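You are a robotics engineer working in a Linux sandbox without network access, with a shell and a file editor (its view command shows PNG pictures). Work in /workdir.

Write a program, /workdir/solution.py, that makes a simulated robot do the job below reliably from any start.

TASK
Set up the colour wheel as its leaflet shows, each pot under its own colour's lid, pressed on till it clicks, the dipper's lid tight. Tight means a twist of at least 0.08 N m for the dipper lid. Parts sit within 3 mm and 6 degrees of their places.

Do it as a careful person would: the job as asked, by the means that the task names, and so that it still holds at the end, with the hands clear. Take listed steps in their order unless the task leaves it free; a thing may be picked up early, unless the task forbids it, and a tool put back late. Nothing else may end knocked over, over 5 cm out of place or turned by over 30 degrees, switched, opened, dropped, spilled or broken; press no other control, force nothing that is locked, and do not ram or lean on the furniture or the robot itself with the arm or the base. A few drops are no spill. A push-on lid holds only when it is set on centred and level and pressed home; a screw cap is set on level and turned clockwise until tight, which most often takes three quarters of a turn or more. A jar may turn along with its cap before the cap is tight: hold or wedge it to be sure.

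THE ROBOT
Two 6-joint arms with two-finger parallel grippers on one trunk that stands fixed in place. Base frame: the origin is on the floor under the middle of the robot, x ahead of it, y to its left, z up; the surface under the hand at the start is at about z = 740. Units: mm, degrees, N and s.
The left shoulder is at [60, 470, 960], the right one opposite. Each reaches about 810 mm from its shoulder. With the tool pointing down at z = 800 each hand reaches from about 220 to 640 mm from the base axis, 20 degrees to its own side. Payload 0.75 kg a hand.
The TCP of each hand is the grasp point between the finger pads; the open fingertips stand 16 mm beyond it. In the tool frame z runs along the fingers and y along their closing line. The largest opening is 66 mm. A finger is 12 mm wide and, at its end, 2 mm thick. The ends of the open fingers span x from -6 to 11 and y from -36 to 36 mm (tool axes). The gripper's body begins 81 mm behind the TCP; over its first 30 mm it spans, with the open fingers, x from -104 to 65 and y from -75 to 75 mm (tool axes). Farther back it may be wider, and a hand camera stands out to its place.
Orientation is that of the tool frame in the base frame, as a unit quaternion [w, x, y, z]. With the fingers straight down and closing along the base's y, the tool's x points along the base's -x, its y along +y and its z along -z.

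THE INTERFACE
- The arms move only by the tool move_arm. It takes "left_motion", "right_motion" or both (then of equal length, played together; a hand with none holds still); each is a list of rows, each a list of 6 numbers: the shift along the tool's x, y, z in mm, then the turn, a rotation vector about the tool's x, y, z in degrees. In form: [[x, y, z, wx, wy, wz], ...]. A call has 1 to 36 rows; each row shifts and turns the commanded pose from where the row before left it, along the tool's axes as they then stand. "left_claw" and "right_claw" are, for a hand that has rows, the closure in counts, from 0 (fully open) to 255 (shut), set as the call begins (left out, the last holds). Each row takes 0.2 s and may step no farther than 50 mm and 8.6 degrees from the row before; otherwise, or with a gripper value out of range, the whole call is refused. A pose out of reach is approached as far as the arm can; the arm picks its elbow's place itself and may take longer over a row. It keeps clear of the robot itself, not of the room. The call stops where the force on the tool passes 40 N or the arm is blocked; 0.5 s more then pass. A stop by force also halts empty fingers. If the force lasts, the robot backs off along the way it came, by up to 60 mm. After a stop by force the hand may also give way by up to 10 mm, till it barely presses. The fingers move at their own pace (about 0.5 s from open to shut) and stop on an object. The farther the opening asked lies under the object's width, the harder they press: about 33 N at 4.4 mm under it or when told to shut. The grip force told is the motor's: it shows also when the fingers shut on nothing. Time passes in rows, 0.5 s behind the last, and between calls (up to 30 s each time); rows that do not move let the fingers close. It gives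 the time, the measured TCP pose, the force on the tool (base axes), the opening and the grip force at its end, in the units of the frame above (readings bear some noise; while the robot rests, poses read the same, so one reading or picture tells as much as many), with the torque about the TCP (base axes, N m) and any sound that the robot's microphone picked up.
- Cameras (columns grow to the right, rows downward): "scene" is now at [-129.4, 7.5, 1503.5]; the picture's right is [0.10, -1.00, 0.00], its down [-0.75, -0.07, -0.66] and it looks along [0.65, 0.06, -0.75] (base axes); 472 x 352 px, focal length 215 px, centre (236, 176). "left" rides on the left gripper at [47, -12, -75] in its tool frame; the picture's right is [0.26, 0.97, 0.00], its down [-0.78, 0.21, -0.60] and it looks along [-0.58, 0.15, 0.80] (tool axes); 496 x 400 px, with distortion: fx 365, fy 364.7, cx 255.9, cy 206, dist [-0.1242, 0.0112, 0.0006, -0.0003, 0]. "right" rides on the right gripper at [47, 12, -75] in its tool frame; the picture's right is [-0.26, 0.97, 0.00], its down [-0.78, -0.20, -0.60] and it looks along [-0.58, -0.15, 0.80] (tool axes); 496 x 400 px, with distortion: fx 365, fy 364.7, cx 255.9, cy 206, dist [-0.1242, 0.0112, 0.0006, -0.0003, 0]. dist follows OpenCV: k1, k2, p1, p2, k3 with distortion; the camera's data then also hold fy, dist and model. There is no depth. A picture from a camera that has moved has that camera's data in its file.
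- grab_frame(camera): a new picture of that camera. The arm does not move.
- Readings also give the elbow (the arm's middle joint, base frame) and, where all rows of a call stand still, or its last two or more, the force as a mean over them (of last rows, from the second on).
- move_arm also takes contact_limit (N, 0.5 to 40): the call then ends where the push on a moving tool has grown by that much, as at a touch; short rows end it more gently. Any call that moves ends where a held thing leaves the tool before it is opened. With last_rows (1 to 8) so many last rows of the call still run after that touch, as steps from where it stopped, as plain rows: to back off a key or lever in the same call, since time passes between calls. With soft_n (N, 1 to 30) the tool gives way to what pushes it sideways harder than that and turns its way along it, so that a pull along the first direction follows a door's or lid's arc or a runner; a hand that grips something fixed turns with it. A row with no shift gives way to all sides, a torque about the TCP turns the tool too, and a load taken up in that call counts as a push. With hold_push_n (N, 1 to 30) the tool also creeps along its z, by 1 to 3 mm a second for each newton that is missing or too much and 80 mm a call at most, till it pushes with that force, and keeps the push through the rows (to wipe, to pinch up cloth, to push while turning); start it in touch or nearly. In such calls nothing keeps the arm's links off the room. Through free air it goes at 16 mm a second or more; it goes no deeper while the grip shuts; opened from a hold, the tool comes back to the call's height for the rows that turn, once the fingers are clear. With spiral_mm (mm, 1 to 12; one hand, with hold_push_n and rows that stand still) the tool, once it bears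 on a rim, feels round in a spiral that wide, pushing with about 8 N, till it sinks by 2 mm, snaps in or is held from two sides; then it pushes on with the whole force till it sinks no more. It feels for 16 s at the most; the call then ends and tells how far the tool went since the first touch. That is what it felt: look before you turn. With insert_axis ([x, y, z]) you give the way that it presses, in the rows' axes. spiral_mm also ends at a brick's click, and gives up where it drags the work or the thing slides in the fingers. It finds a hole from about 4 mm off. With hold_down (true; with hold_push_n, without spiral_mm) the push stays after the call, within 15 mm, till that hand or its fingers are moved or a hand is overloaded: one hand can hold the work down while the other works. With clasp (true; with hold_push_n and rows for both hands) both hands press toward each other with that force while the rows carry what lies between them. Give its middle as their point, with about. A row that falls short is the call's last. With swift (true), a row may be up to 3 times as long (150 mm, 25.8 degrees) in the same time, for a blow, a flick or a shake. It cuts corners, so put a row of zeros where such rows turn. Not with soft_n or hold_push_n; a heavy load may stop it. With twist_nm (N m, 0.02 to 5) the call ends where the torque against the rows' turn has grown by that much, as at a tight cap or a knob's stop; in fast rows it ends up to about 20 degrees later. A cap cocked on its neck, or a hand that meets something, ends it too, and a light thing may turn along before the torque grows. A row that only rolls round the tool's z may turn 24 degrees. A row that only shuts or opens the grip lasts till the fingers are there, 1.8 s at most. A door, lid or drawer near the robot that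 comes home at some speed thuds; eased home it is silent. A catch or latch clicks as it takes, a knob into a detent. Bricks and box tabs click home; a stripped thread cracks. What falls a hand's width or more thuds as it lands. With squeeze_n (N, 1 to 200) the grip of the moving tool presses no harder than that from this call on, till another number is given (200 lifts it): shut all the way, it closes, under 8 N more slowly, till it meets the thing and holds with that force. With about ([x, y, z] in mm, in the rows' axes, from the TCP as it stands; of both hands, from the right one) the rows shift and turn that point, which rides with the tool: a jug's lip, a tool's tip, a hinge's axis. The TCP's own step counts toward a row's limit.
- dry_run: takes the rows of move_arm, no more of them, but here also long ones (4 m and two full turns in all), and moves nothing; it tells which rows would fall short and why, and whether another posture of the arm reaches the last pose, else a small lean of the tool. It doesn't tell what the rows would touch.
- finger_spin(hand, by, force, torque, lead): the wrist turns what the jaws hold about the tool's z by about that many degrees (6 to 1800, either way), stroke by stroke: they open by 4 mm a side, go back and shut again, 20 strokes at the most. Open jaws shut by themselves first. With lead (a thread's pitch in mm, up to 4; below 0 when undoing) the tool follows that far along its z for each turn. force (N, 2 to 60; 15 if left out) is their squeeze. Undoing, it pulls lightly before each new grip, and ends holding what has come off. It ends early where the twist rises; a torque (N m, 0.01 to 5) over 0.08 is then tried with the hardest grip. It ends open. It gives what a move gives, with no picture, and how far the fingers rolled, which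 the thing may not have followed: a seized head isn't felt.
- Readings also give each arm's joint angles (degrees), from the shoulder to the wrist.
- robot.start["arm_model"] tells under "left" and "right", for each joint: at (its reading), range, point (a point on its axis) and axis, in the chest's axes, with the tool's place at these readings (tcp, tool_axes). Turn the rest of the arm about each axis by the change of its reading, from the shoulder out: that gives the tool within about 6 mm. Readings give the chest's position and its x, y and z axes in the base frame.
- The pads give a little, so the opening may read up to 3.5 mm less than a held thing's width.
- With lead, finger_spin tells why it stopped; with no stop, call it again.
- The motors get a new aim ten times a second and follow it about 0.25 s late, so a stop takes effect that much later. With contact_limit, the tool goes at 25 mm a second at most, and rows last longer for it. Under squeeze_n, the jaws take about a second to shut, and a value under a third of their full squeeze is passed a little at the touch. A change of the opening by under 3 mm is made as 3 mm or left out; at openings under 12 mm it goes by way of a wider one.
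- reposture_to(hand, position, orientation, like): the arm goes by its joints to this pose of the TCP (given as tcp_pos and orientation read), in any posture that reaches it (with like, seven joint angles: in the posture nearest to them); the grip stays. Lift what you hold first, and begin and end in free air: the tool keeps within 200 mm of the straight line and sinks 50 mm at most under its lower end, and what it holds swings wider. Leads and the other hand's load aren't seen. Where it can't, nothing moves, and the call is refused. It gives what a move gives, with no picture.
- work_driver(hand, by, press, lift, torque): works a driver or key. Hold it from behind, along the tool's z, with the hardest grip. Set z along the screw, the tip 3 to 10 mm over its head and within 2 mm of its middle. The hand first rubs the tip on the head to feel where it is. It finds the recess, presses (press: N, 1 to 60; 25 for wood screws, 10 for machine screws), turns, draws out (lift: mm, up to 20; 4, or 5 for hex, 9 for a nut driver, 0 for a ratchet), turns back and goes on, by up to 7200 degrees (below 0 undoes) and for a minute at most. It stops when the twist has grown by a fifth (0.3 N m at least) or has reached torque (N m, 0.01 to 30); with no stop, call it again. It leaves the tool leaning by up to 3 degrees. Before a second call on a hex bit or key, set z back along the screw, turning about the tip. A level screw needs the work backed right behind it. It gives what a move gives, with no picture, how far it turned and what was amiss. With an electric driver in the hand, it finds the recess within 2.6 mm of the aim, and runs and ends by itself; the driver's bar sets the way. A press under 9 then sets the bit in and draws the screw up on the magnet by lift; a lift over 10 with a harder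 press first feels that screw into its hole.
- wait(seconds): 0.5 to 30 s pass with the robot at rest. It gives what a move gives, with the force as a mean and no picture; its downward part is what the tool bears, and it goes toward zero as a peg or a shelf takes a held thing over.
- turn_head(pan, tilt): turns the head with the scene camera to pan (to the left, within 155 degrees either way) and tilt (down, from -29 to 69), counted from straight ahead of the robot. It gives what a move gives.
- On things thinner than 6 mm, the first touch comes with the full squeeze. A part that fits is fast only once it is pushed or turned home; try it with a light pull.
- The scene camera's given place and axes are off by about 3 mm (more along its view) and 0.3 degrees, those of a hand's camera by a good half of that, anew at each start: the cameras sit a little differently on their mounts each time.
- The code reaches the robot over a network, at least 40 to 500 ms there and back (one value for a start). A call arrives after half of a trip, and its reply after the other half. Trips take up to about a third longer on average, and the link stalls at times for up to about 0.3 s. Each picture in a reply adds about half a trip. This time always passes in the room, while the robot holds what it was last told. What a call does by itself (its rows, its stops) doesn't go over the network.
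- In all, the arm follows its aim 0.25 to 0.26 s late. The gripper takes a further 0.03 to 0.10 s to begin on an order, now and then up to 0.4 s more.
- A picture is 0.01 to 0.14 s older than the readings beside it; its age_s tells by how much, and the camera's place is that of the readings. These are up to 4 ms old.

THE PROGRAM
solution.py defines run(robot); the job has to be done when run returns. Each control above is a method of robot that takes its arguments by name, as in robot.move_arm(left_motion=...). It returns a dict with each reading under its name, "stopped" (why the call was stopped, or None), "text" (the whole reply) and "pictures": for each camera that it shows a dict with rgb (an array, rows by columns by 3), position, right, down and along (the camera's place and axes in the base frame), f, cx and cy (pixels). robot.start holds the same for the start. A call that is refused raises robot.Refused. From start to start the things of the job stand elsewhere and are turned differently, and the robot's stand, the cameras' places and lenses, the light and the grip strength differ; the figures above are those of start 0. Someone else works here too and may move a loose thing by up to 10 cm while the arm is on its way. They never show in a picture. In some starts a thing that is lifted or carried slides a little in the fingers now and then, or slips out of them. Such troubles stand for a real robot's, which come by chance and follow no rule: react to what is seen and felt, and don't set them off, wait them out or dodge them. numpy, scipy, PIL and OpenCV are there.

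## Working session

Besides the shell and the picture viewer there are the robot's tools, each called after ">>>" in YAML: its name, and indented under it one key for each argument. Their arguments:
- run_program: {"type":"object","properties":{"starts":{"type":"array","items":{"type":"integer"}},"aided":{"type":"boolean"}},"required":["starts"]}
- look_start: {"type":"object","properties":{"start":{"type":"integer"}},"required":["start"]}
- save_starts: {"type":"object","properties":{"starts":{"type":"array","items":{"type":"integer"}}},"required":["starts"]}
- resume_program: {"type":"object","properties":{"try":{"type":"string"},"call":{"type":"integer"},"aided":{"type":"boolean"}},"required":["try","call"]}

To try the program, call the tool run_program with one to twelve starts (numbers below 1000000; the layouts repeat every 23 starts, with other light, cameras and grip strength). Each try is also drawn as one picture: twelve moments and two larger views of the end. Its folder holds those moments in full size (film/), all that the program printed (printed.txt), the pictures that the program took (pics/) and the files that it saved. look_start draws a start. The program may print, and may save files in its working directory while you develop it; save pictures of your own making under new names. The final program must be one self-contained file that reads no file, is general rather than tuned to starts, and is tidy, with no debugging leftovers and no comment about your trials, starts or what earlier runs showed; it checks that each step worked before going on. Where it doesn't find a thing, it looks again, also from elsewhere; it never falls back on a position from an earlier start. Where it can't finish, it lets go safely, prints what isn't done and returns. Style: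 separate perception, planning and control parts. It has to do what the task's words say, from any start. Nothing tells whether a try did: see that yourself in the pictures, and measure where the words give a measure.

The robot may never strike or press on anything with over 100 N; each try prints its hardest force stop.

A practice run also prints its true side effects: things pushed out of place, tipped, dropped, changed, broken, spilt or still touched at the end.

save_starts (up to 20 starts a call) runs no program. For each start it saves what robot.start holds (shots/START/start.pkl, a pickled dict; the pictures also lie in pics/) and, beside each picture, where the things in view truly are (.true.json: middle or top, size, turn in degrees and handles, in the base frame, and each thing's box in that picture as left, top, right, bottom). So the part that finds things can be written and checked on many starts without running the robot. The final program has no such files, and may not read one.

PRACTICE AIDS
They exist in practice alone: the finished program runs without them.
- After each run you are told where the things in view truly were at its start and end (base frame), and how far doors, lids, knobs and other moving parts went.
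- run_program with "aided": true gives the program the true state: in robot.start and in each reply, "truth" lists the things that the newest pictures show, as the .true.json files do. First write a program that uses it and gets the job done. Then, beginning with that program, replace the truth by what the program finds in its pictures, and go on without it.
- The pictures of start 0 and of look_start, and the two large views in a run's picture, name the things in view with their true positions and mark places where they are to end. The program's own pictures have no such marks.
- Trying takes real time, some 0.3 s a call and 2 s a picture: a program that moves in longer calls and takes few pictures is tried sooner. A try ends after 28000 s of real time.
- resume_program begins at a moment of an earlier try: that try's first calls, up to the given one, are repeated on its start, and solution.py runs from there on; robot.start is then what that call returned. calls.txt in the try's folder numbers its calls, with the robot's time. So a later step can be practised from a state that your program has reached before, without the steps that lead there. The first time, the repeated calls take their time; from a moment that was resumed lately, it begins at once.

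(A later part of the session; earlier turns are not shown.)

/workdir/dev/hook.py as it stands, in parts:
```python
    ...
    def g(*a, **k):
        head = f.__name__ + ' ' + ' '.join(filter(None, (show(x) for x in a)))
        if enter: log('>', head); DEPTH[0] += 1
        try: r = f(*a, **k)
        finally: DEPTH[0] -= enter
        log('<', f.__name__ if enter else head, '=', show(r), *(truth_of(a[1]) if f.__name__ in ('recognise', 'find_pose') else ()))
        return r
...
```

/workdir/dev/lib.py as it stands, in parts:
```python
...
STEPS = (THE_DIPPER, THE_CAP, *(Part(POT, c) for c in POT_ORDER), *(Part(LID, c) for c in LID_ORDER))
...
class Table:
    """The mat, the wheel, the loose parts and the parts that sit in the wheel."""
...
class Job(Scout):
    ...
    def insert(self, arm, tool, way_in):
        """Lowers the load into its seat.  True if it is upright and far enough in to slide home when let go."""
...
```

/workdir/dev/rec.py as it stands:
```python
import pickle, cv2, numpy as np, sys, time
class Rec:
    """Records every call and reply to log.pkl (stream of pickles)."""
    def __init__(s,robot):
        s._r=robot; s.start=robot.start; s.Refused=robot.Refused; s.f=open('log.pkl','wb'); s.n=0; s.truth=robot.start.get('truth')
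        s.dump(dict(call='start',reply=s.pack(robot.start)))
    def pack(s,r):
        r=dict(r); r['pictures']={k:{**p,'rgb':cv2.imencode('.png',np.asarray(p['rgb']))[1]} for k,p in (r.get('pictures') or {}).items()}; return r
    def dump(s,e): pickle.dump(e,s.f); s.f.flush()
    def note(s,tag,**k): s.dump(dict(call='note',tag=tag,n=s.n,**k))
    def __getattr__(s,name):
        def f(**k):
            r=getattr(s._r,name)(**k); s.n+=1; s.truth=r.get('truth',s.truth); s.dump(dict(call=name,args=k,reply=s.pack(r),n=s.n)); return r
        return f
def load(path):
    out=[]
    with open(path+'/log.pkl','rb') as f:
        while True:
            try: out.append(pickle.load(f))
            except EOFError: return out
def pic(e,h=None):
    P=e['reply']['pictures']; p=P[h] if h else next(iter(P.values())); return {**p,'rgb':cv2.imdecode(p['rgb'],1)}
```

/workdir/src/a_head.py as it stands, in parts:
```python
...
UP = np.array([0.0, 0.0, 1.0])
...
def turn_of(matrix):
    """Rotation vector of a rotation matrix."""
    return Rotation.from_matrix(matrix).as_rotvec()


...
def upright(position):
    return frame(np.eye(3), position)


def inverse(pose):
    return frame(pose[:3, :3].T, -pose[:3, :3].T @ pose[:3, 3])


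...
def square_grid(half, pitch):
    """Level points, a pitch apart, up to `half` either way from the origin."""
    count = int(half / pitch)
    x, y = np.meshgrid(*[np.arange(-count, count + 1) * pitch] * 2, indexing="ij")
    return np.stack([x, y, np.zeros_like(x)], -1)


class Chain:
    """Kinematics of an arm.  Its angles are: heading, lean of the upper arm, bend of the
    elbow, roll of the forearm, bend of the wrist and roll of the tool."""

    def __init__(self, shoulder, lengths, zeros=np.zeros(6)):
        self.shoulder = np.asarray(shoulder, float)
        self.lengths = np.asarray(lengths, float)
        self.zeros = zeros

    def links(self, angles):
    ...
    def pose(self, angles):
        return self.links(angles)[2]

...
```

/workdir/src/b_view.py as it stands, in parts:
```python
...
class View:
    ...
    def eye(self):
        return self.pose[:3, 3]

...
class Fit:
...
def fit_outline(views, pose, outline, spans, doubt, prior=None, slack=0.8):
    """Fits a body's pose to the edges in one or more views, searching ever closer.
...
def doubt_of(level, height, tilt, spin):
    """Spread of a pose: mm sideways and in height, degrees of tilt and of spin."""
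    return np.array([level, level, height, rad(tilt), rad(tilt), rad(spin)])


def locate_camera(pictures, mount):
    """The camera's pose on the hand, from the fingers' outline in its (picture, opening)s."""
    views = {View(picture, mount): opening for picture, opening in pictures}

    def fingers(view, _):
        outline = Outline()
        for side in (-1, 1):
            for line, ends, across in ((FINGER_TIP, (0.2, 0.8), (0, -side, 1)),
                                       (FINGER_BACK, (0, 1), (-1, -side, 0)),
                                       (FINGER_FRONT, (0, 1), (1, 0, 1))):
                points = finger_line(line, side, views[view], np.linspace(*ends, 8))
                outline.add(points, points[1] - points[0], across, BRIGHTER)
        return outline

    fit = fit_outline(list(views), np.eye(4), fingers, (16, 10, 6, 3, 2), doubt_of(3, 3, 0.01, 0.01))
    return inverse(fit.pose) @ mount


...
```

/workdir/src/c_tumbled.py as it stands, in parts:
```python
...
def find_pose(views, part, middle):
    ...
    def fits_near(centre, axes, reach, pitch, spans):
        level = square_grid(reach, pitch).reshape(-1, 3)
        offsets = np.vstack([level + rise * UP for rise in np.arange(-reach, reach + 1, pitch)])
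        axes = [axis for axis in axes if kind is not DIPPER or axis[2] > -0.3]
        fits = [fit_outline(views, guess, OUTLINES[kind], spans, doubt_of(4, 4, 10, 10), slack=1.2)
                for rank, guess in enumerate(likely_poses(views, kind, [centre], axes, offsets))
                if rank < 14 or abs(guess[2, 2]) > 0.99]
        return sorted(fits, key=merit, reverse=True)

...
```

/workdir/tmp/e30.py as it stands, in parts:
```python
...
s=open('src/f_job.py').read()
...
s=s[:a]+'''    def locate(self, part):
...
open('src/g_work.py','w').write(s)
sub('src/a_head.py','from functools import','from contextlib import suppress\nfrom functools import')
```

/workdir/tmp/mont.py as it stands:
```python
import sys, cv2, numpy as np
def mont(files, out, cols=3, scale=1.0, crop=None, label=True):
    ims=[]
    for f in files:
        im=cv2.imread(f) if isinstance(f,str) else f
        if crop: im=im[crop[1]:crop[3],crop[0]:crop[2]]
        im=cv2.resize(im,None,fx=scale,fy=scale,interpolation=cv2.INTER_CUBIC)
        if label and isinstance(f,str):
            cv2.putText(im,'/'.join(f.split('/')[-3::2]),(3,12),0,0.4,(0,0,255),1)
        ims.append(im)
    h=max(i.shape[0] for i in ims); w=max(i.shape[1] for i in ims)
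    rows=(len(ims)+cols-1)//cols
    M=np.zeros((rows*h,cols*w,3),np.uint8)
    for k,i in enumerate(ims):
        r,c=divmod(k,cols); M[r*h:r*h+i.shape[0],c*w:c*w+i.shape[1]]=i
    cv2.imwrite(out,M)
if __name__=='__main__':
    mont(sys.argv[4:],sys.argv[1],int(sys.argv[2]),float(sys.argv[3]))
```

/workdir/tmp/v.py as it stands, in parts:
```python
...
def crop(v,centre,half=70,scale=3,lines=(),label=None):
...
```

View /workdir/tmp/o.png

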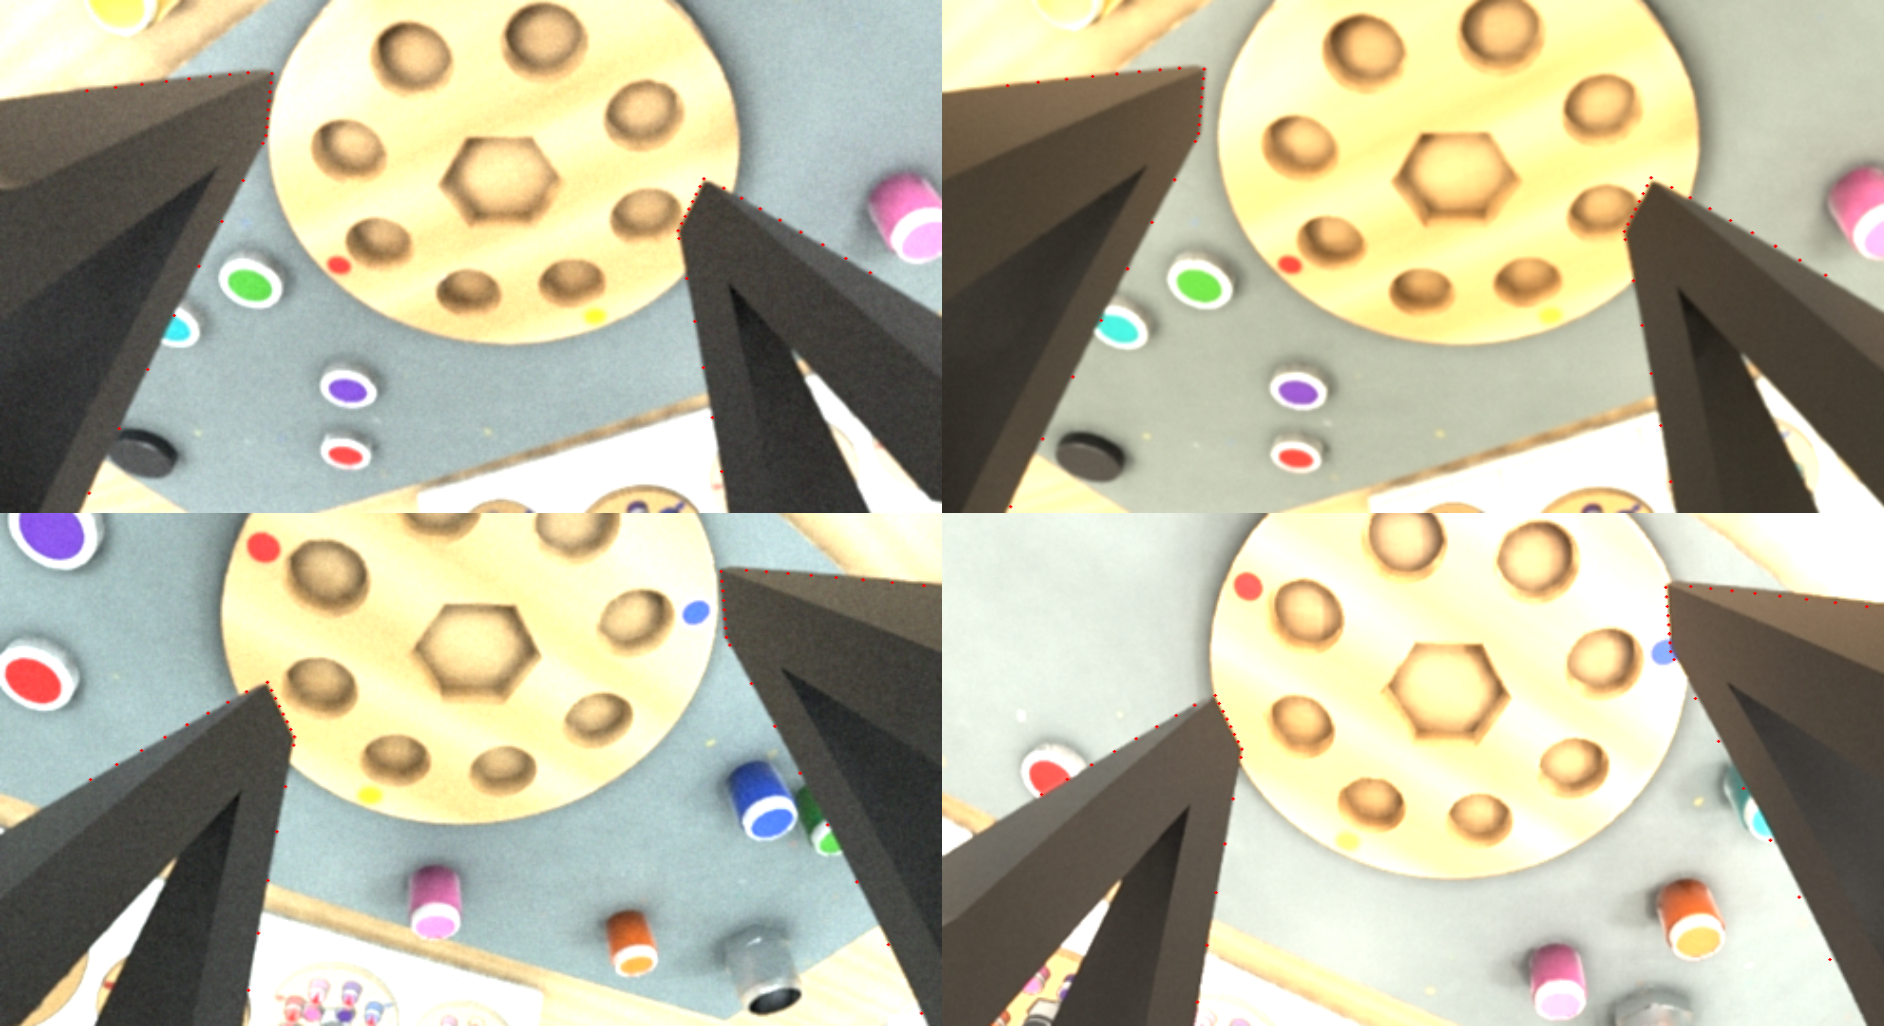

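```bash
cd /workdir && cat tmp/ed.py; cat dev/build.sh; python3 - <<'E'
import sys; sys.path.insert(0,'tmp')
p='src/b_view.py'; s=open(p).read()
old='''    fit = fit_outline(list(views), np.eye(4), fingers, (16, 10, 6, 3, 2), doubt_of(3, 3, 0.01, 0.01))
    return inverse(fit.pose) @ mount
'''
new='''    fits = [fit_outline(list(views), upright(shift), fingers, (12, 6, 3, 2), doubt_of(3, 3, 0.2, 0.2), np.eye(4))
            for shift in cubic_grid(4, 4.0)]
    return inverse(max(fits, key=lambda fit: fit.matched).pose) @ mount
'''
assert old in s; open(p,'w').write(s.replace(old,new))
p='src/a_head.py'; s=open(p).read()
old='''class Chain:
'''
new='''def cubic_grid(half, pitch):
    """A list of points, a pitch apart, up to `half` along each axis from the origin."""
    level = square_grid(half, pitch)
    return np.vstack([level.reshape(-1, 3) + rise * UP for rise in level[0, :, 1]])


class Chain:
'''
assert old in s; open(p,'w').write(s.replace(old,new))
p='src/c_tumbled.py'; s=open(p).read()
old='''        level = square_grid(reach, pitch).reshape(-1, 3)
        offsets = np.vstack([level + rise * UP for rise in np.arange(-reach, reach + 1, pitch)])
'''
new='''        offsets = cubic_grid(reach, pitch)
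'''
assert old in s; open(p,'w').write(s.replace(old,new))
E
dev/build.sh hook.py
cat > tmp/g4.py <<'E'
from v import *
import pickle,lib
C=pickle.load(open('tmp/fingers.pkl','rb'))
def un(p): return {**p,'rgb':cv2.imdecode(p['rgb'],1)}
fo=lib.fit_outline; F=[]
def spy(*a,**k):
    f=fo(*a,**k); F.append(f); return f
lib.fit_outline=spy
out=[]
for c in C:
    P=[(un(p),o) for p,o in c['pics']]
    F.clear(); m=locate_camera(P[:2],c['mount']); f=max(F,key=lambda f:f.matched); hits=sum(np.abs(g.pose-f.pose).max()<0.5 for g in F)
    m2=locate_camera(P[3:5],c['mount'])
    out.append((f.share,hits,np.abs(m-m2)[:3,3].max(),*np.degrees(turn_of(f.pose[:3,:3]))))
    if f.share<0.8 or np.abs(m-m2).max()>0.5 or hits<3: print(c['run'],c['hand'],(m-c['mount'])[:3,3],f.matched,hits,'| other',(m2-c['mount'])[:3,3])
print(np.percentile(out,(0,5,25,50,100),axis=0))
E
timeout 560 python3 tmp/g4.py; rm tmp/fingers.pkl
```

```text
def sub(path, old, new, count=1):
    s=open(path).read(); assert s.count(old)>=1, (path, old); open(path,'w').write(s.replace(old,new,count))
def between(path, start, end, new):
    s=open(path).read(); a=s.index(start); b=s.index(end,a) if end else len(s); open(path,'w').write(s[:a]+new+s[b:])
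#!/bin/bash
# build.sh [experiment.py ...]: joins the parts into dev/lib.py, and makes solution.py from it
cd /workdir; cat src/*.py > dev/lib.py
cp dev/lib.py solution.py
for f in "$@"; do cat dev/$f >> solution.py; done
python3 -m py_compile solution.py
runs/036_start59 right [-0.56 -1.84  3.63] 94 4 | other [ 0.16 -2.37  1.45]
[[ 0.9   3.    0.   -0.15 -0.07 -0.28]
 [ 0.93  4.    0.01 -0.1  -0.05 -0.15]
 [ 0.97  5.    0.01 -0.04 -0.01 -0.06]
 [ 0.98  8.    0.03  0.01  0.01 -0.  ]
 [ 1.   12.    2.18  0.16  0.13  0.25]]
```

```bash
cd /workdir && cat src/c_parts.py
```

```text
# ======================================================================================
# Perception: the parts
# ======================================================================================

HUES = np.array([53.0, 22.0, 1.0, 329.0, 270.0, 229.0, 183.0, 104.0])
SWINGS = rad([5, -5, 10, -10, 16, -16, 23, -23, 31, -31])

Sighting = namedtuple("Sighting", "part eye pose quality")


def facing(view, pose):
    """The camera as seen from a part: its direction across the part's axis, and the sine of its
    height above the part's top."""
    toward = unit(apply(inverse(pose), view.eye))
    return unit(toward * [1, 1, 0]), toward[2]


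def silhouette(view, pose, radius, top, bottom, change):
    """The edges of a cylinder about a part's axis that stand against what lies behind it."""
    eye, outline = apply(inverse(pose), view.eye), Outline()
    points, outward = ring(radius, 60)
    for height, way in ((top, 1), (bottom, -1)):
        keep = (outward @ eye > radius) != (way * (eye[2] - height) > 0)
        outline.add(points[keep] + height * UP, np.cross(UP, outward[keep]), outward[keep] + way * UP, change)
    if np.hypot(*eye[:2]) > abs(eye[2]):
        for out in direction(heading(eye) + np.array([1, -1]) * np.arccos(radius / np.hypot(*eye[:2]))):
            outline.add(radius * out + np.arange(bottom + 2, top - 1, 2.0)[:, None] * UP, UP, out, change)
    return outline


def pot_outline(view, pose):
    """The paint's edge in the top, which blur draws in from afar; for a pot that lies or is seen
    from low down, also the edges round its side."""
    if overturned(pose):
        return silhouette(view, pose, PAINT_RADIUS, -NECK_HEIGHT, -PAINT_DEPTH, ANY)
    near, rise = facing(view, pose)
    outline, lying = Outline(), tilt_of(pose) > rad(45)
    if rise > (0.3 if lying else 0.15):
        outline.add_circle(0.0, POT.face - 0.0025 * max(0.0, np.linalg.norm(pose[:3, 3] - view.eye) - 140), 48, WHITER)
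    if lying or rise <= 0.15:
        side = np.cross(UP, near)
        angles = rad(np.linspace(-60, 60, 16))[:, None]
        arc = near * np.cos(angles) + side * np.sin(angles)
        outline.add(NECK_RADIUS * arc - NECK_HEIGHT * UP, np.cross(UP, arc), UP, WHITER)
        if rise < 0.6:
            outline.add(PAINT_RADIUS * arc - PAINT_DEPTH * UP, np.cross(UP, arc), -UP, WHITER)
            for out in (side, -side):
                outline.add(PAINT_RADIUS * out + near - np.linspace(9, 29, 14)[:, None] * UP, UP, out, WHITER)
    return outline


def lid_outline(view, pose):
    """The edge of the coloured top; for a lid that is tipped far, also those of its white body."""
    _, rise = facing(view, pose)
    standing = tilt_of(pose) < rad(45) and rise > 0.15
    outline = Outline() if standing else silhouette(view, pose, LID.radius, 0.0, -LID.height, ANY)
    if rise < -0.3:
        outline.add_circle(-LID.height * UP, HOLLOW_RADIUS, 48, BRIGHTER)
    return outline.add_circle(0.0, LID.face, 48, WHITER) if rise > 0.15 else outline


def tipped_dipper_outline(view, pose):
    """The rim, the sides of the body and, if it lies, the edges of those flats of the foot that face the camera."""
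    near, rise = facing(view, pose)
    outline = Outline().add_circle(0.0, RIM_RADII[1], 40, ANY, lambda outward: (outward @ near > 0) | (rise > 0.1))
    for out in (np.cross(UP, near), np.cross(near, UP)):
        outline.add(DIPPER.width / 2 * out + 2 * near - np.linspace(9, 32, 8)[:, None] * UP, UP, out, ANY)
    for normal in direction(np.arange(6 if lies(pose) else 0) * np.pi / 3):
        along, foot = np.cross(UP, normal), HEX_APOTHEM * normal - DIPPER.height * UP
        if normal @ unit(apply(inverse(pose), view.eye) - foot) > 0.1:
            for height in HEX_HEIGHTS:
                outline.add(foot + height * UP + np.linspace(-11, 11, 8)[:, None] * along, along, UP, ANY)
            for end in HEX_APOTHEM * np.tan(np.pi / 6) * np.array([along, -along]):
                outline.add(foot + end + np.linspace(4, 13, 4)[:, None] * UP, UP, end, ANY)
    return outline


def dipper_outline(view, pose):
    """The edges of the rim and, from close by, of the shoulder under it."""
    if tilt_of(pose) > rad(27):
        return tipped_dipper_outline(view, pose)
    near, _ = facing(view, pose)
    distance = np.linalg.norm(pose[:3, 3] - view.eye)
    outline = Outline().add_circle(0.0, RIM_RADII[0], 60, ANY)
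    outline.add_circle(0.0, RIM_RADII[1], 60, ANY, lambda outward: (outward @ near < 0.0) | (distance < 110))
    if distance < 160:
        outline.add_circle(-SHOULDER_DEPTH * UP, DIPPER.width / 2, 60, ANY, lambda outward: outward @ near > 0.3)
    return outline


def cap_outline(view, pose):
    return silhouette(view, pose, CAP.radius, 0.0, 0.5 - CAP.height, BRIGHTER)


OUTLINES = {POT: pot_outline, LID: lid_outline, DIPPER: dipper_outline, CAP: cap_outline}


def fit_part(view, kind, guess, reach, doubt=None):
    """Fits a part that is within `reach` mm of a guessed pose; without a doubt, a resting one."""
    scale = view.focal[0] / np.linalg.norm(guess[:3, 3] - view.eye)
    spans = [round(reach * scale / 1.7 ** k) for k in range(6) if reach * scale / 1.7 ** k > 3] + [3, 2]
    slack = scale * (1.0 if kind.height > kind.radius and tilt_of(guess) > rad(45) else 0.35)
    doubt = resting_doubt(guess) if doubt is None else doubt
    return fit_outline([view], guess, OUTLINES[kind], spans, doubt, slack=max(1.0, slack))


def resting_doubt(pose):
    """How far from a guess a part may be that lies, leans or stands."""
    if lies(pose):
        return doubt_of(5, 0.5, 0.5, 15)
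    return doubt_of(5, 3, 6, 0.01) if tilt_of(pose) > rad(4) else doubt_of(5, 0.5, 0.3, 0.01)


def ways_to_rest(view, table, kind, pixel):
    """The poses in which a part's top could show round a pixel: upright or, for a lid, leaning
    down from an edge."""
    ways = []
    for level in (WHEEL_Z, MAT_Z, TABLE_Z):
        top = view.on_level(pixel, level + kind.height)
        if table.floor(top, 4.0) >= level >= table.floor(top, kind.radius - 10):
            ways.append(upright(top))
    points, outward = ring(kind.radius + 4, 24)
    levels = table.floor(view.on_level(pixel, MAT_Z + kind.height / 2) + points)
    if kind.height < kind.radius and np.ptp(levels) > 0:
        downhill = unit((levels.mean() - levels) @ outward)
        ways.append(stance(view.on_level(pixel, levels.min() + kind.height + kind.radius / 2.3), UP + 0.6 * downhill))
    return ways


def colours_at(view, pose, points):
    """The picture's colours at those points of a part that are in view."""
    points = apply(pose, points)
    return view.sample(view.project(points))[view.shows(points)]


def hsv_of(colour):
    return cv2.cvtColor(np.float32([[colour]]), cv2.COLOR_RGB2HSV)[0, 0]


def colour_index(hue):
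    return np.abs(wrap(np.asarray(hue)[..., None] - HUES, 360)).argmin(-1)


def paint_and_white(view, kind, pose):
    """Colours seen on a pot's or lid's paint, and on its white rim."""
    near, rise = facing(view, pose)
    if rise > 0.5 or kind is LID:
        return colours_at(view, pose, ring(8.0, 16)[0]), colours_at(view, pose, ring(1.09 * kind.face, 24)[0])
    arc = np.array([turn_z(angle) @ near for angle in rad(np.arange(-40, 41, 10))])
    return (colours_at(view, pose, PAINT_RADIUS * arc - 18 * UP), colours_at(view, pose, NECK_RADIUS * arc - 3 * UP))


def colour_of(view, kind, pose):
    """The colour of a pot or lid in that pose; None unless paint lies beside white there."""
    paint, white = paint_and_white(view, kind, pose)
    if min(len(paint), len(white)) < 4:
        return None
    paint, white = np.median(paint, 0), white[white.min(1).argsort()[-len(white) // 3]]
    (hue, saturation, _), tinge = hsv_of(paint), hsv_of(white)[1]
    if saturation > 0.14 and tinge < min(0.3, 0.6 * saturation) and white.min() > max(120, paint.min() + 30):
        return COLOURS[colour_index(hue)]
    return None


def kind_by_rim(view, pose, face):
    """Whether a coloured top of that radius has a lid's broad white rim or a pot's narrow one."""
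    paint, *rim = (colours_at(view, pose, ring(share * face, 32)[0]).min(1) for share in (0.7, 1.06, 1.12, 1.18))
    white = np.percentile(np.concatenate(rim), 90)
    return POT if white - np.percentile(rim[-1], 35) > 0.26 * (white - np.median(paint)) else LID


def patches(view, masks, areas, level):
    """Middles, in pixels, of the compact patches in some masks whose area in mm² is in a range."""
    found = []
    for mask in masks:
        _, _, stats, middles = cv2.connectedComponentsWithStats(np.uint8(mask & (view.open > 0)), connectivity=4)
        compact = (stats[:, 4] > 80) & (stats[:, 4] > 0.45 * stats[:, 2] * stats[:, 3])
        for size, middle in zip(stats[1:, 4][compact[1:]], middles[1:][compact[1:]]):
            sight = view.on_level(middle, level) - view.eye
            area = size * (sight @ view.pose[:3, 2] / view.focal[0]) ** 2
            if areas[0] < area < areas[1] and all(np.linalg.norm(middle - other) > 4 for other in found):
                found.append(middle)
    return found


def standing_at(view, table, pixel, height):
    """The point on a pixel's line of sight that is that high above what lies under it."""
    for level in (WHEEL_Z, MAT_Z, TABLE_Z):
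        point = view.on_level(pixel, level + height)
        if table.floor(point) >= level:
            return point


def sight_standing(view, table, pixel):
    """Sightings of a pot or lid whose top shows round a pixel."""
    found = []
    for kind in (POT, LID):
        for guess in ways_to_rest(view, table, kind, pixel):
            fit = fit_part(view, kind, guess, 4.0)
            colour = colour_of(view, kind, fit.pose) if fit.in_view > 42 and fit.share > 0.65 else None
            if colour and kind_by_rim(view, fit.pose, kind.face) is kind:
                found.append(Sighting(Part(kind, colour), view.eye, fit.pose, fit.share))
    return found


def sight_lying(view, table, pixel):
    """Sightings of a lying pot whose side shows round a pixel."""
    middle = standing_at(view, table, pixel, POT.radius)
    axes = direction(rad(np.arange(0, 360, 5)))
    around = view.sample(view.project(middle + 8 * UP + np.arange(12.0, 22.0)[:, None, None] * axes))
    whiteness = (2 * around.min(2) - around.max(2)).max(0)
    axis = axes[gaussian_filter1d(whiteness, 4, mode="wrap").argmax()]
    fit = fit_part(view, POT, stance(middle + 22 * axis, axis), 5.0)
    colour = colour_of(view, POT, fit.pose) if fit.matched > 36 and fit.share > 0.65 else None
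    return [Sighting(Part(POT, colour), view.eye, fit.pose, 0.6 * fit.share)] if colour else []


def sight_painted(view, table):
    """The pots and lids in a view."""
    hue, saturation, value = cv2.split(cv2.cvtColor(cv2.GaussianBlur(view.image, (0, 0), 0.7), cv2.COLOR_RGB2HSV))
    index = np.where(value > 40, colour_index(np.arange(361))[hue.astype(int)], -1)
    masks = [(index == k) & (saturation > least) for least in (0.62, 0.48, 0.34, 0.22, 0.13) for k in range(len(HUES))]
    found = []
    for pixel in patches(view, masks, (200, 1300), WHEEL_Z):
        if table.holds(view.on_level(pixel, WHEEL_Z)):
            found += sight_standing(view, table, pixel) or sight_lying(view, table, pixel)
    return found


def sight_cap(view, table):
    """Sightings of the black lid."""
    value = cv2.GaussianBlur(view.image, (0, 0), 1.0).max(2)
    found = []
    for pixel in patches(view, [value < most for most in (60, 80, 100, 120)], (1100, 3000), MAT_Z):
        middle = standing_at(view, table, pixel, CAP.height / 2)
        if table.holds(middle):
            fit = fit_part(view, CAP, upright(middle + CAP.height / 2 * UP), 6.0, doubt_of(5, 1, 5, 0.01))
            if fit.matched > 28 and fit.share > 0.6:
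                found.append(Sighting(THE_CAP, view.eye, fit.pose, fit.matched / 56))
    return found


def search_rim(view, centre, reach):
    """The likeliest place for the dipper's rim near a centre and on its level: a round edge about
    a bright, colourless inside.  Gives its score, about 0.7 at best, and the place."""
    plan = Overhead(view, centre, reach + 32, 0.6)
    radius = np.linalg.norm(plan.offsets(30), axis=2)
    brighter = plan.contrast(np.log(plan.colours.min(2) + 10), radius < 17, abs(radius - 25) < 4, 0.7)
    tinge = plan.mean(1 - plan.colours.min(2) / (plan.colours.max(2) + 1), radius < 10)[0]
    likely = np.clip(0.8 + 4 * brighter, 0, 1) * np.clip(2.8 - 10 * tinge, 0, 1)
    return plan.peak(plan.roundness(18.2, 20.6) * np.maximum(likely, 0.8 * (reach < 20)), reach)


def sight_dipper(view, table):
    score, middle = search_rim(view, view.on_level(view.centre, MAT_Z + DIPPER.height), 140)
    if score < 0.42 or not table.holds(middle):
        return []
    guess = upright(standing_at(view, table, view.project(middle), DIPPER.height))
    return [Sighting(THE_DIPPER, view.eye, fit_part(view, DIPPER, guess, 1.0).pose, score)]


def sight_parts(view, table):
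    """Sightings of the parts that aren't seated yet."""
    view = view.without([apply(table.wheel @ seat, part_shape(part.kind)) for part, seat in table.seated.items()])
    found = sight_painted(view, table)
    found += [] if THE_CAP in table.seated else sight_cap(view, table)
    found += [] if THE_DIPPER in table.seated else sight_dipper(view, table)
    return [sighting for sighting in found if sighting.part not in table.seated]


def mistaken(sighting, poses):
    """Whether a sighting shows the top of another part, of the same colour, whose pose is known."""
    sight = unit(sighting.pose[:3, 3] - sighting.eye)
    return any(part != sighting.part and part.colour == sighting.part.colour
               and np.linalg.norm(np.cross(sight, pose[:3, 3] - sighting.eye)) < 10 for part, pose in poses.items())


def agree(sightings):
    """The pose of each part on which most sightings agree."""
    def support(one):
        return one.quality / 2 + sum(other.quality for other in sightings if other.part == one.part
                                     and np.linalg.norm(other.pose[:3, 3] - one.pose[:3, 3]) < 8
                                     and angle_between(other.pose[:3, 2], one.pose[:3, 2]) < rad(15))

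    poses = {}
    for sighting in sorted(sightings, key=support, reverse=True):
        if sighting.part not in poses and not mistaken(sighting, poses):
            poses[sighting.part] = sighting.pose
    return poses


def bears_colour(view, part, pose):
    """Whether a part's own colour shows where it would in that pose, as it is or in the light on its rim."""
    if not part.colour or (part.kind is LID and facing(view, pose)[1] < 0.15):
        return True
    paint, white = paint_and_white(view, part.kind, pose)
    hues = [hsv_of(paint.mean(0) / light)[0] for light in (1.0, white.max(0, initial=1.0))] if len(paint) else []
    return any(abs(wrap(hue - HUES[COLOURS.index(part.colour)], 360)) < 35 for hue in hues)


def best_fit(view, part, guesses, doubt):
    """The pose of a part that is close to the first guess or else to another; None if it isn't."""
    fits = []
    for guess in guesses:
        fits.append(fit_part(view, part.kind, guess, 2.0 if part.kind is DIPPER else 4.0, doubt))
        if fits[0].share > 0.8 or fits[-1].share > 0.9:
            break
    fit = max(fits, key=lambda fit: fit.matched * (1.08 if fit is fits[0] else 1.0))
    if angle_between(fit.pose[:3, 2], guesses[0][:3, 2]) > rad(4):
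        fit = fit_part(view, part.kind, fit.pose, 1.0, doubt)
    return fit.pose if fit.matched >= 18 and fit.share > 0.55 and bears_colour(view, part, fit.pose) else None


def recognise(view, part, guess, doubt=None):
    """The pose of a part that is expected within about 8 mm of a guess; None if it isn't there."""
    if part.kind is DIPPER and tilt_of(guess) < TIPPED:
        offsets = square_grid(8, 0.5).reshape(-1, 3)
        [likely] = likely_poses([view], DIPPER, [middle_of(DIPPER, guess)], [guess[:3, 2]], offsets)
        score, middle = search_rim(view, likely[:3, 3], 1.3)
        return fit_part(view, DIPPER, frame(guess[:3, :3], middle), 1.0, doubt).pose if score > 0.25 else None
    return best_fit(view, part, [guess, *(shifted(guess, offset) for offset in ring(6.0, 6)[0])], doubt)


def recognise_held(view, part, tool, guess):
    """The pose of a part between the fingers.  They centre it, but it may have slid along them or
    swung about the line between the pads.  None if it isn't seen."""
    pinch = apply(tool, TIP - [0.0, 0.0, part.kind.inset + 2])
    forward = np.cross(tool[:3, 1], UP)
    guesses = [shifted(guess, ahead * forward - slide * UP) for ahead in (0, 3, -3, 6, -6) for slide in (0, 3, 6, 9)]
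    guesses += [frame(turn(swing * tool[:3, 1]), pinch) @ shifted(guess, -pinch) for swing in SWINGS]
    axes = guess[:3, :3] @ turn_z(heading(guess[:3, :3].T @ tool[:3, 1]))
    spreads = np.r_[1.0, 3.0, 3.0, rad([1.0 if part.kind is DIPPER else 2.0, 0.8, 0.01])]
    return best_fit(view, part, guesses, np.kron(np.eye(2), axes) * spreads)


def orient_dipper(sights):
    """The heading of a flat of the dipper's foot, from (view, pose)s of the standing dipper."""
    spins = rad(np.arange(0, 60, 0.5))
    normals = direction(spins[:, None] + np.arange(6) * np.pi / 3)[:, :, None]
    edges = HEX_APOTHEM * normals + np.linspace(-12, 12, 12)[:, None] * np.cross(UP, normals)
    scores = np.zeros(len(spins))
    for view, pose in sights:
        near = normals @ unit((view.eye - pose[:3, 3]) * [1, 1, 0]) > 0.1
        for height in HEX_HEIGHTS:
            points = pose[:3, 3] + edges + (height - DIPPER.height) * UP
            inside, outside = (view.sample(view.project(points + step * normals).reshape(len(spins), -1, 2)).mean(2)
                               for step in (-0.7, 0.7))
            drop = np.tanh(5 * np.log((inside + 10) / (outside + 10))).reshape(points.shape[:3])
            scores += (drop * near * view.shows(points.reshape(len(spins), -1, 3)).reshape(drop.shape)).sum((1, 2))
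    return spins[gaussian_filter1d(scores, 3, mode="wrap").argmax()]
```

```bash
cd /workdir && sed -i 's/for shift in cubic_grid(4, 4.0)\]/for shift in cubic_grid(5, 2.5)]/' src/b_view.py && dev/build.sh hook.py && cat > tmp/h1.py <<'E'
from v import *
import pickle
C=pickle.load(open('tmp/cases042.pkl','rb'))
for i,c in enumerate(C): print(i,c['run'],c['n'],STEPS[c['part']] if isinstance(c['part'],int) else c['part'],c['point'],len(c['views']))
print(type(C[0]['views'][0]), C[0]['views'][0].__dict__.keys() if hasattr(C[0]['views'][0],'__dict__') else C[0]['views'][0].keys(), list(C[0]['loose'])[:2])
E
python3 tmp/h1.py
```

```text
0 042_start166 115 dipper [516.37   8.01 781.38] 3
1 042_start166 495 green lid [564.65  56.66 774.  ] 3
2 042_start166 501 green lid [564.99  56.3  791.25] 3
3 042_start166 509 green lid [612.87  31.89 785.5 ] 3
4 042_start169 141 dipper [506.1  -94.07 780.63] 3
5 042_start169 147 dipper [508.59 -96.49 782.37] 3
6 042_start169 178 dipper [505.05 -94.9  780.77] 3
7 042_start169 198 dipper lid [518.02 -97.26 775.  ] 3
8 042_start169 204 dipper lid [505.55 -95.35 808.99] 3
9 042_start169 214 dipper lid [603.9   38.59 776.  ] 3
10 042_start169 226 dipper lid [557.15  68.16 776.  ] 3
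11 042_start169 238 dipper lid [482.38  54.97 776.  ] 3
12 042_start169 248 dipper lid [ 520.01 -124.39  793.  ] 3
13 042_start169 683 purple pot [360.71  51.47 754.73] 3
14 042_start169 703 purple pot [364.23  54.31 754.59] 3
15 042_start169 722 purple pot [368.25  60.39 754.61] 3
16 042_start169 789 green lid [ 497.23 -243.    757.26] 3
17 042_start169 844 teal lid [ 310.25 -189.32  745.08] 3
18 042_start169 997 red lid [ 512.4  -158.36  774.  ] 3
19 042_start169 1003 red lid [ 503.57 -163.39  791.07] 3
20 042_start169 1017 red lid [ 503.37 -161.63  786.36] 3
21 042_start169 1025 red lid [ 503.57 -163.39  791.07] 4
22 042_start169 1039 red lid [ 503.63 -161.26  787.08] 3
23 042_start169 1047 red lid [ 503.57 -163.39  791.07] 4
24 042_start169 1055 red lid [ 517.18 -133.79  785.5 ] 3
25 042_start169 1065 red lid [ 517.86 -139.36  785.18] 3
26 042_start169 1071 red lid [ 503.57 -163.39  791.07] 3
27 042_start169 1081 red lid [ 518.37 -138.69  785.14] 4
28 042_start169 1089 red lid [ 507.2  -160.83  785.5 ] 4
29 042_start169 1095 red lid [ 417.77 -124.33  785.5 ] 3
30 042_start169 1103 red lid [454.15 -18.38 785.5 ] 3
31 042_start169 1109 red lid [ 682.21 -268.57  768.5 ] 3
32 042_start169 1119 red lid [489.32 106.48 768.5 ] 3
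33 042_start167 147 dipper [ 509.44 -139.    780.18] 3
34 042_start167 316 orange pot [ 556.53 -189.61  775.92] 3
35 042_start167 322 orange pot [ 556.58 -189.05  775.36] 3
36 042_start167 488 blue pot [394.92 223.44 768.94] 3
37 042_start167 496 blue pot [449.79 171.27 768.94] 3
38 042_start167 801 yellow lid [ 348.08 -438.59  756.5 ] 3
39 042_start167 809 yellow lid [ 641.06 -614.06  756.5 ] 3
40 042_start167 817 yellow lid [ 664.04 -616.24  756.5 ] 3
41 042_start167 824 yellow lid [ 683.22 -587.46  756.5 ] 3
42 042_start167 832 yellow lid [ 604.44 -555.67  756.5 ] 3
43 042_start167 838 yellow lid [ 623.89 -419.67  768.5 ] 3
44 042_start167 845 yellow lid [ 647.55 -565.49  756.5 ] 3
45 042_start167 852 yellow lid [ 669.13 -570.41  756.5 ] 3
46 042_start167 861 yellow lid [ 690.24 -575.18  756.5 ] 4
47 042_start167 867 yellow lid [ 710.1  -420.85  768.5 ] 3
48 042_start167 873 yellow lid [ 712.45 -557.18  756.5 ] 3
49 042_start167 881 yellow lid [ 712.77 -568.03  756.5 ] 4
50 042_start167 889 yellow lid [ 367.6  -408.44  756.5 ] 3
51 042_start167 895 yellow lid [ 297.   -483.85  756.5 ] 3
52 042_start167 902 yellow lid [ 539.23 -561.54  756.5 ] 3
53 042_start167 908 yellow lid [ 557.42 -564.76  756.5 ] 3
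54 042_start167 914 yellow lid [ 301.3  -395.89  756.5 ] 3
55 042_start170 134 dipper [368.84   5.96 763.  ] 3
56 042_start170 142 dipper [ 376.84 -108.04  763.  ] 3
57 042_start170 160 dipper [516.28 -41.1  792.  ] 3
58 042_start170 168 dipper [532.28  36.9  792.  ] 3
59 042_start170 211 dipper [519.92 -35.48 780.55] 3
60 042_start170 460 yellow pot [567.64 300.73 767.  ] 3
61 042_start170 534 green pot [569.43 300.03 767.  ] 3
62 042_start170 626 blue pot [569.53 260.57 767.  ] 3
<class 'lib.View'> dict_keys(['image', 'focal', 'centre', 'distortion', 'pose', 'open']) [10, 1]
```

```bash
cd /workdir && cat > tmp/h2.py <<'E'
from v import *
import pickle
C=pickle.load(open('tmp/cases042.pkl','rb'))
def case(i):
    c=C[i]; V=[]
    for v in c['views']:
        w=copy.copy(v); w.image=v.image.astype(np.float32); w.open=v.open.astype(np.float32); V.append(w)
    t=Table(c['mat'],c['wheel']); t.loose={STEPS[k]:p for k,p in c['loose'].items()}; t.seated={STEPS[k]:p for k,p in c['seated'].items()}
    return V,STEPS[c['part']],np.array(c['point']),t
if __name__=='__main__':
    rows=[]
    for i,at in ((3,(620,30,766)),(18,(519,-137,785)),(25,(519,-137,785))):
        V,part,point,t=case(i); rows.append(np.hstack([crop(v,at,70,3,label='%d %s'%(i,np.round(v.eye-at))) for v in V[:3]]))
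    cv2.imwrite('tmp/o.png',np.vstack(rows))
E
python3 tmp/h2.py
```

```text
(no output)
```

View /workdir/tmp/o.png

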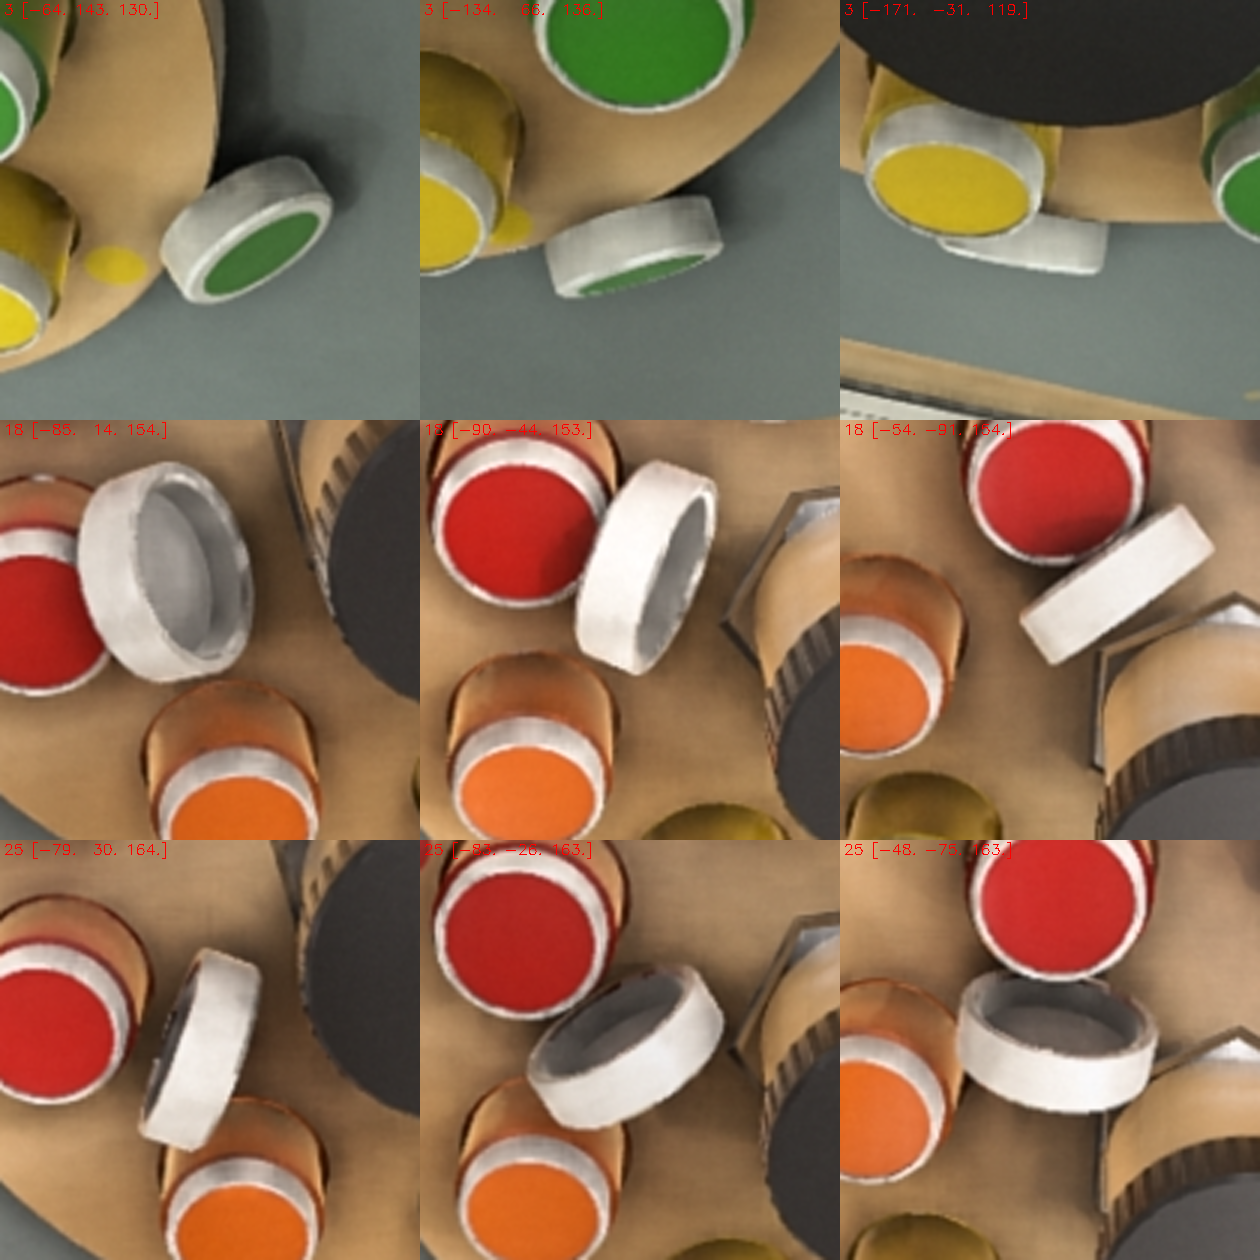

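```bash
cd /workdir && grep -l find_pose tmp/*.py | xargs ls -lt | head; grep -c "note DROP" runs/*/trace.txt 2>/dev/null | grep -v ":0" | tr '\n' ' '; ls -laS tmp/*.pkl | head -20; df -h /workdir | tail -1; cat tmp/sum.py
```

```text
-rw-r--r-- 1 agent agent 1670 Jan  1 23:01 tmp/gt3.py
-rw-r--r-- 1 agent agent 1456 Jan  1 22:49 tmp/gt2.py
-rw-r--r-- 1 agent agent 1186 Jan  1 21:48 tmp/gtest.py
-rw-r--r-- 1 agent agent 1498 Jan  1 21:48 tmp/gset.py
-rw-r--r-- 1 agent agent 1290 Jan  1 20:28 tmp/ld.py
-rw-r--r-- 1 agent agent 1145 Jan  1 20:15 tmp/ftest.py
-rw-r--r-- 1 agent agent  684 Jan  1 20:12 tmp/fshow.py
runs/032_start23/trace.txt:12 runs/032_start24/trace.txt:9 runs/032_start25/trace.txt:9 runs/032_start26/trace.txt:10 runs/032_start28/trace.txt:9 runs/032_start34/trace.txt:9 runs/034_start23/trace.txt:10 runs/034_start24/trace.txt:14 runs/034_start25/trace.txt:10 runs/034_start26/trace.txt:10 runs/034_start28/trace.txt:10 runs/034_start34/trace.txt:1 runs/035_start23/trace.txt:10 runs/035_start24/trace.txt:11 runs/035_start25/trace.txt:8 runs/035_start26/trace.txt:12 runs/035_start28/trace.txt:9 runs/036_start50/trace.txt:12 runs/036_start52/trace.txt:11 runs/036_start54/trace.txt:13 runs/036_start55/trace.txt:11 runs/036_start59/trace.txt:6 runs/036_start66/trace.txt:7 -rw-r--r-- 1 agent agent 351904021 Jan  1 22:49 tmp/gset.pkl
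-rw-r--r-- 1 agent agent 154886569 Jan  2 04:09 tmp/cases042.pkl
-rw-r--r-- 1 agent agent 116278631 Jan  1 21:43 tmp/dset.pkl
-rw-r--r-- 1 agent agent  88975989 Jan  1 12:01 tmp/held_dipper.pkl
-rw-r--r-- 1 agent agent  56751545 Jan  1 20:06 tmp/fset.pkl
-rw-r--r-- 1 agent agent  24983253 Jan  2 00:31 tmp/uw_037_start126.pkl
-rw-r--r-- 1 agent agent  24622836 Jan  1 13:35 tmp/calibs.pkl
-rw-r--r-- 1 agent agent  15947351 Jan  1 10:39 tmp/rim.pkl
-rw-r--r-- 1 agent agent  15556652 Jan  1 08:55 tmp/data112.pkl
-rw-r--r-- 1 agent agent  15506656 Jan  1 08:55 tmp/data99.pkl
-rw-r--r-- 1 agent agent  15319642 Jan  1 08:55 tmp/data103.pkl
-rw-r--r-- 1 agent agent  15228518 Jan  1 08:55 tmp/data92.pkl
-rw-r--r-- 1 agent agent  15094882 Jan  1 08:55 tmp/data100.pkl
-rw-r--r-- 1 agent agent  14196496 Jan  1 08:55 tmp/data105.pkl
-rw-r--r-- 1 agent agent  14050826 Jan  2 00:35 tmp/uw_037_start137.pkl
-rw-r--r-- 1 agent agent  13836944 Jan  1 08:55 tmp/data109.pkl
-rw-r--r-- 1 agent agent  13723747 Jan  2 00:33 tmp/uw_037_start120.pkl
-rw-r--r-- 1 agent agent  13486321 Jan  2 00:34 tmp/uw_037_start122.pkl
-rw-r--r-- 1 agent agent  12705083 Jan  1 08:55 tmp/data101.pkl
-rw-r--r-- 1 agent agent  12662249 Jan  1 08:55 tmp/data114.pkl
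/dev/vda        252G   15G   67G  19% /
import sys,re
def summ(run,parts=None):
    cur=None; out=[]
    for l in open('runs/%s/trace.txt'%run):
        n=l[:5].strip(); s=l[5:].strip()
        if s.startswith('> install'): out.append('\n%s %s:'%(n,s[10:]))
        elif s.startswith('plan'):
            m=re.search(r'Move\((\S+) (\S+) lean (\S+) goal (\S+)',s); out.append('P(%s,%s,%s%s)'%(m[1],m[2],m[3],'' if m[4].startswith('None') else ',via'))
        elif s.startswith('< lower'): out.append('low %s'%s.split('= ')[1])
        elif s.startswith('< wiggle'): out.append('WIG %s'%s.split('= ')[1])
        elif s.startswith('< settle') and 0: out.append(s.split('= ')[1])
        elif s.startswith('< stroke'): out.append('s'+s.split('= ')[1][0])
        elif s.startswith('!!'): out.append('!'+' '.join(s.split()[2:5])[:30].replace('None ','').split('[')[0])
        elif re.match(r'< (pick|insert|inspect|check_seat|press|screw|seat|locate|review)',s) and s.endswith('False'): out.append(s.split()[1].upper()+'-NO')
        elif re.match(r'[<>] (find_wheel|make_room|drag_wheel|turn_over|review)',s) and not (s[0]=='<' and 'find_wheel' not in s): out.append(s.split()[1].upper())
        elif s.startswith('< triangulate'): out.append('TRI'+('-NO' if '= None' in s else ''))
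        elif s.startswith('SLIP') or s.startswith('note'): out.append(s)
        elif 'Traceback' in l: out.append('CRASH')
    text=' '.join(out).replace('!stopped in row ','').replace('!snap','')
    if BRIEF: text='\n'.join(l for l in text.split('\n') if re.search('NO|SLIP|CRASH|TRI|DRAG|TURN|ROOM|note|!|.FIND',l) or l.count('low')>1+l.count('via'))
    print(run,text)
BRIEF=sys.argv[1]=='-b'
for r in sys.argv[1+BRIEF:]: summ(r.replace('runs/',''))
```

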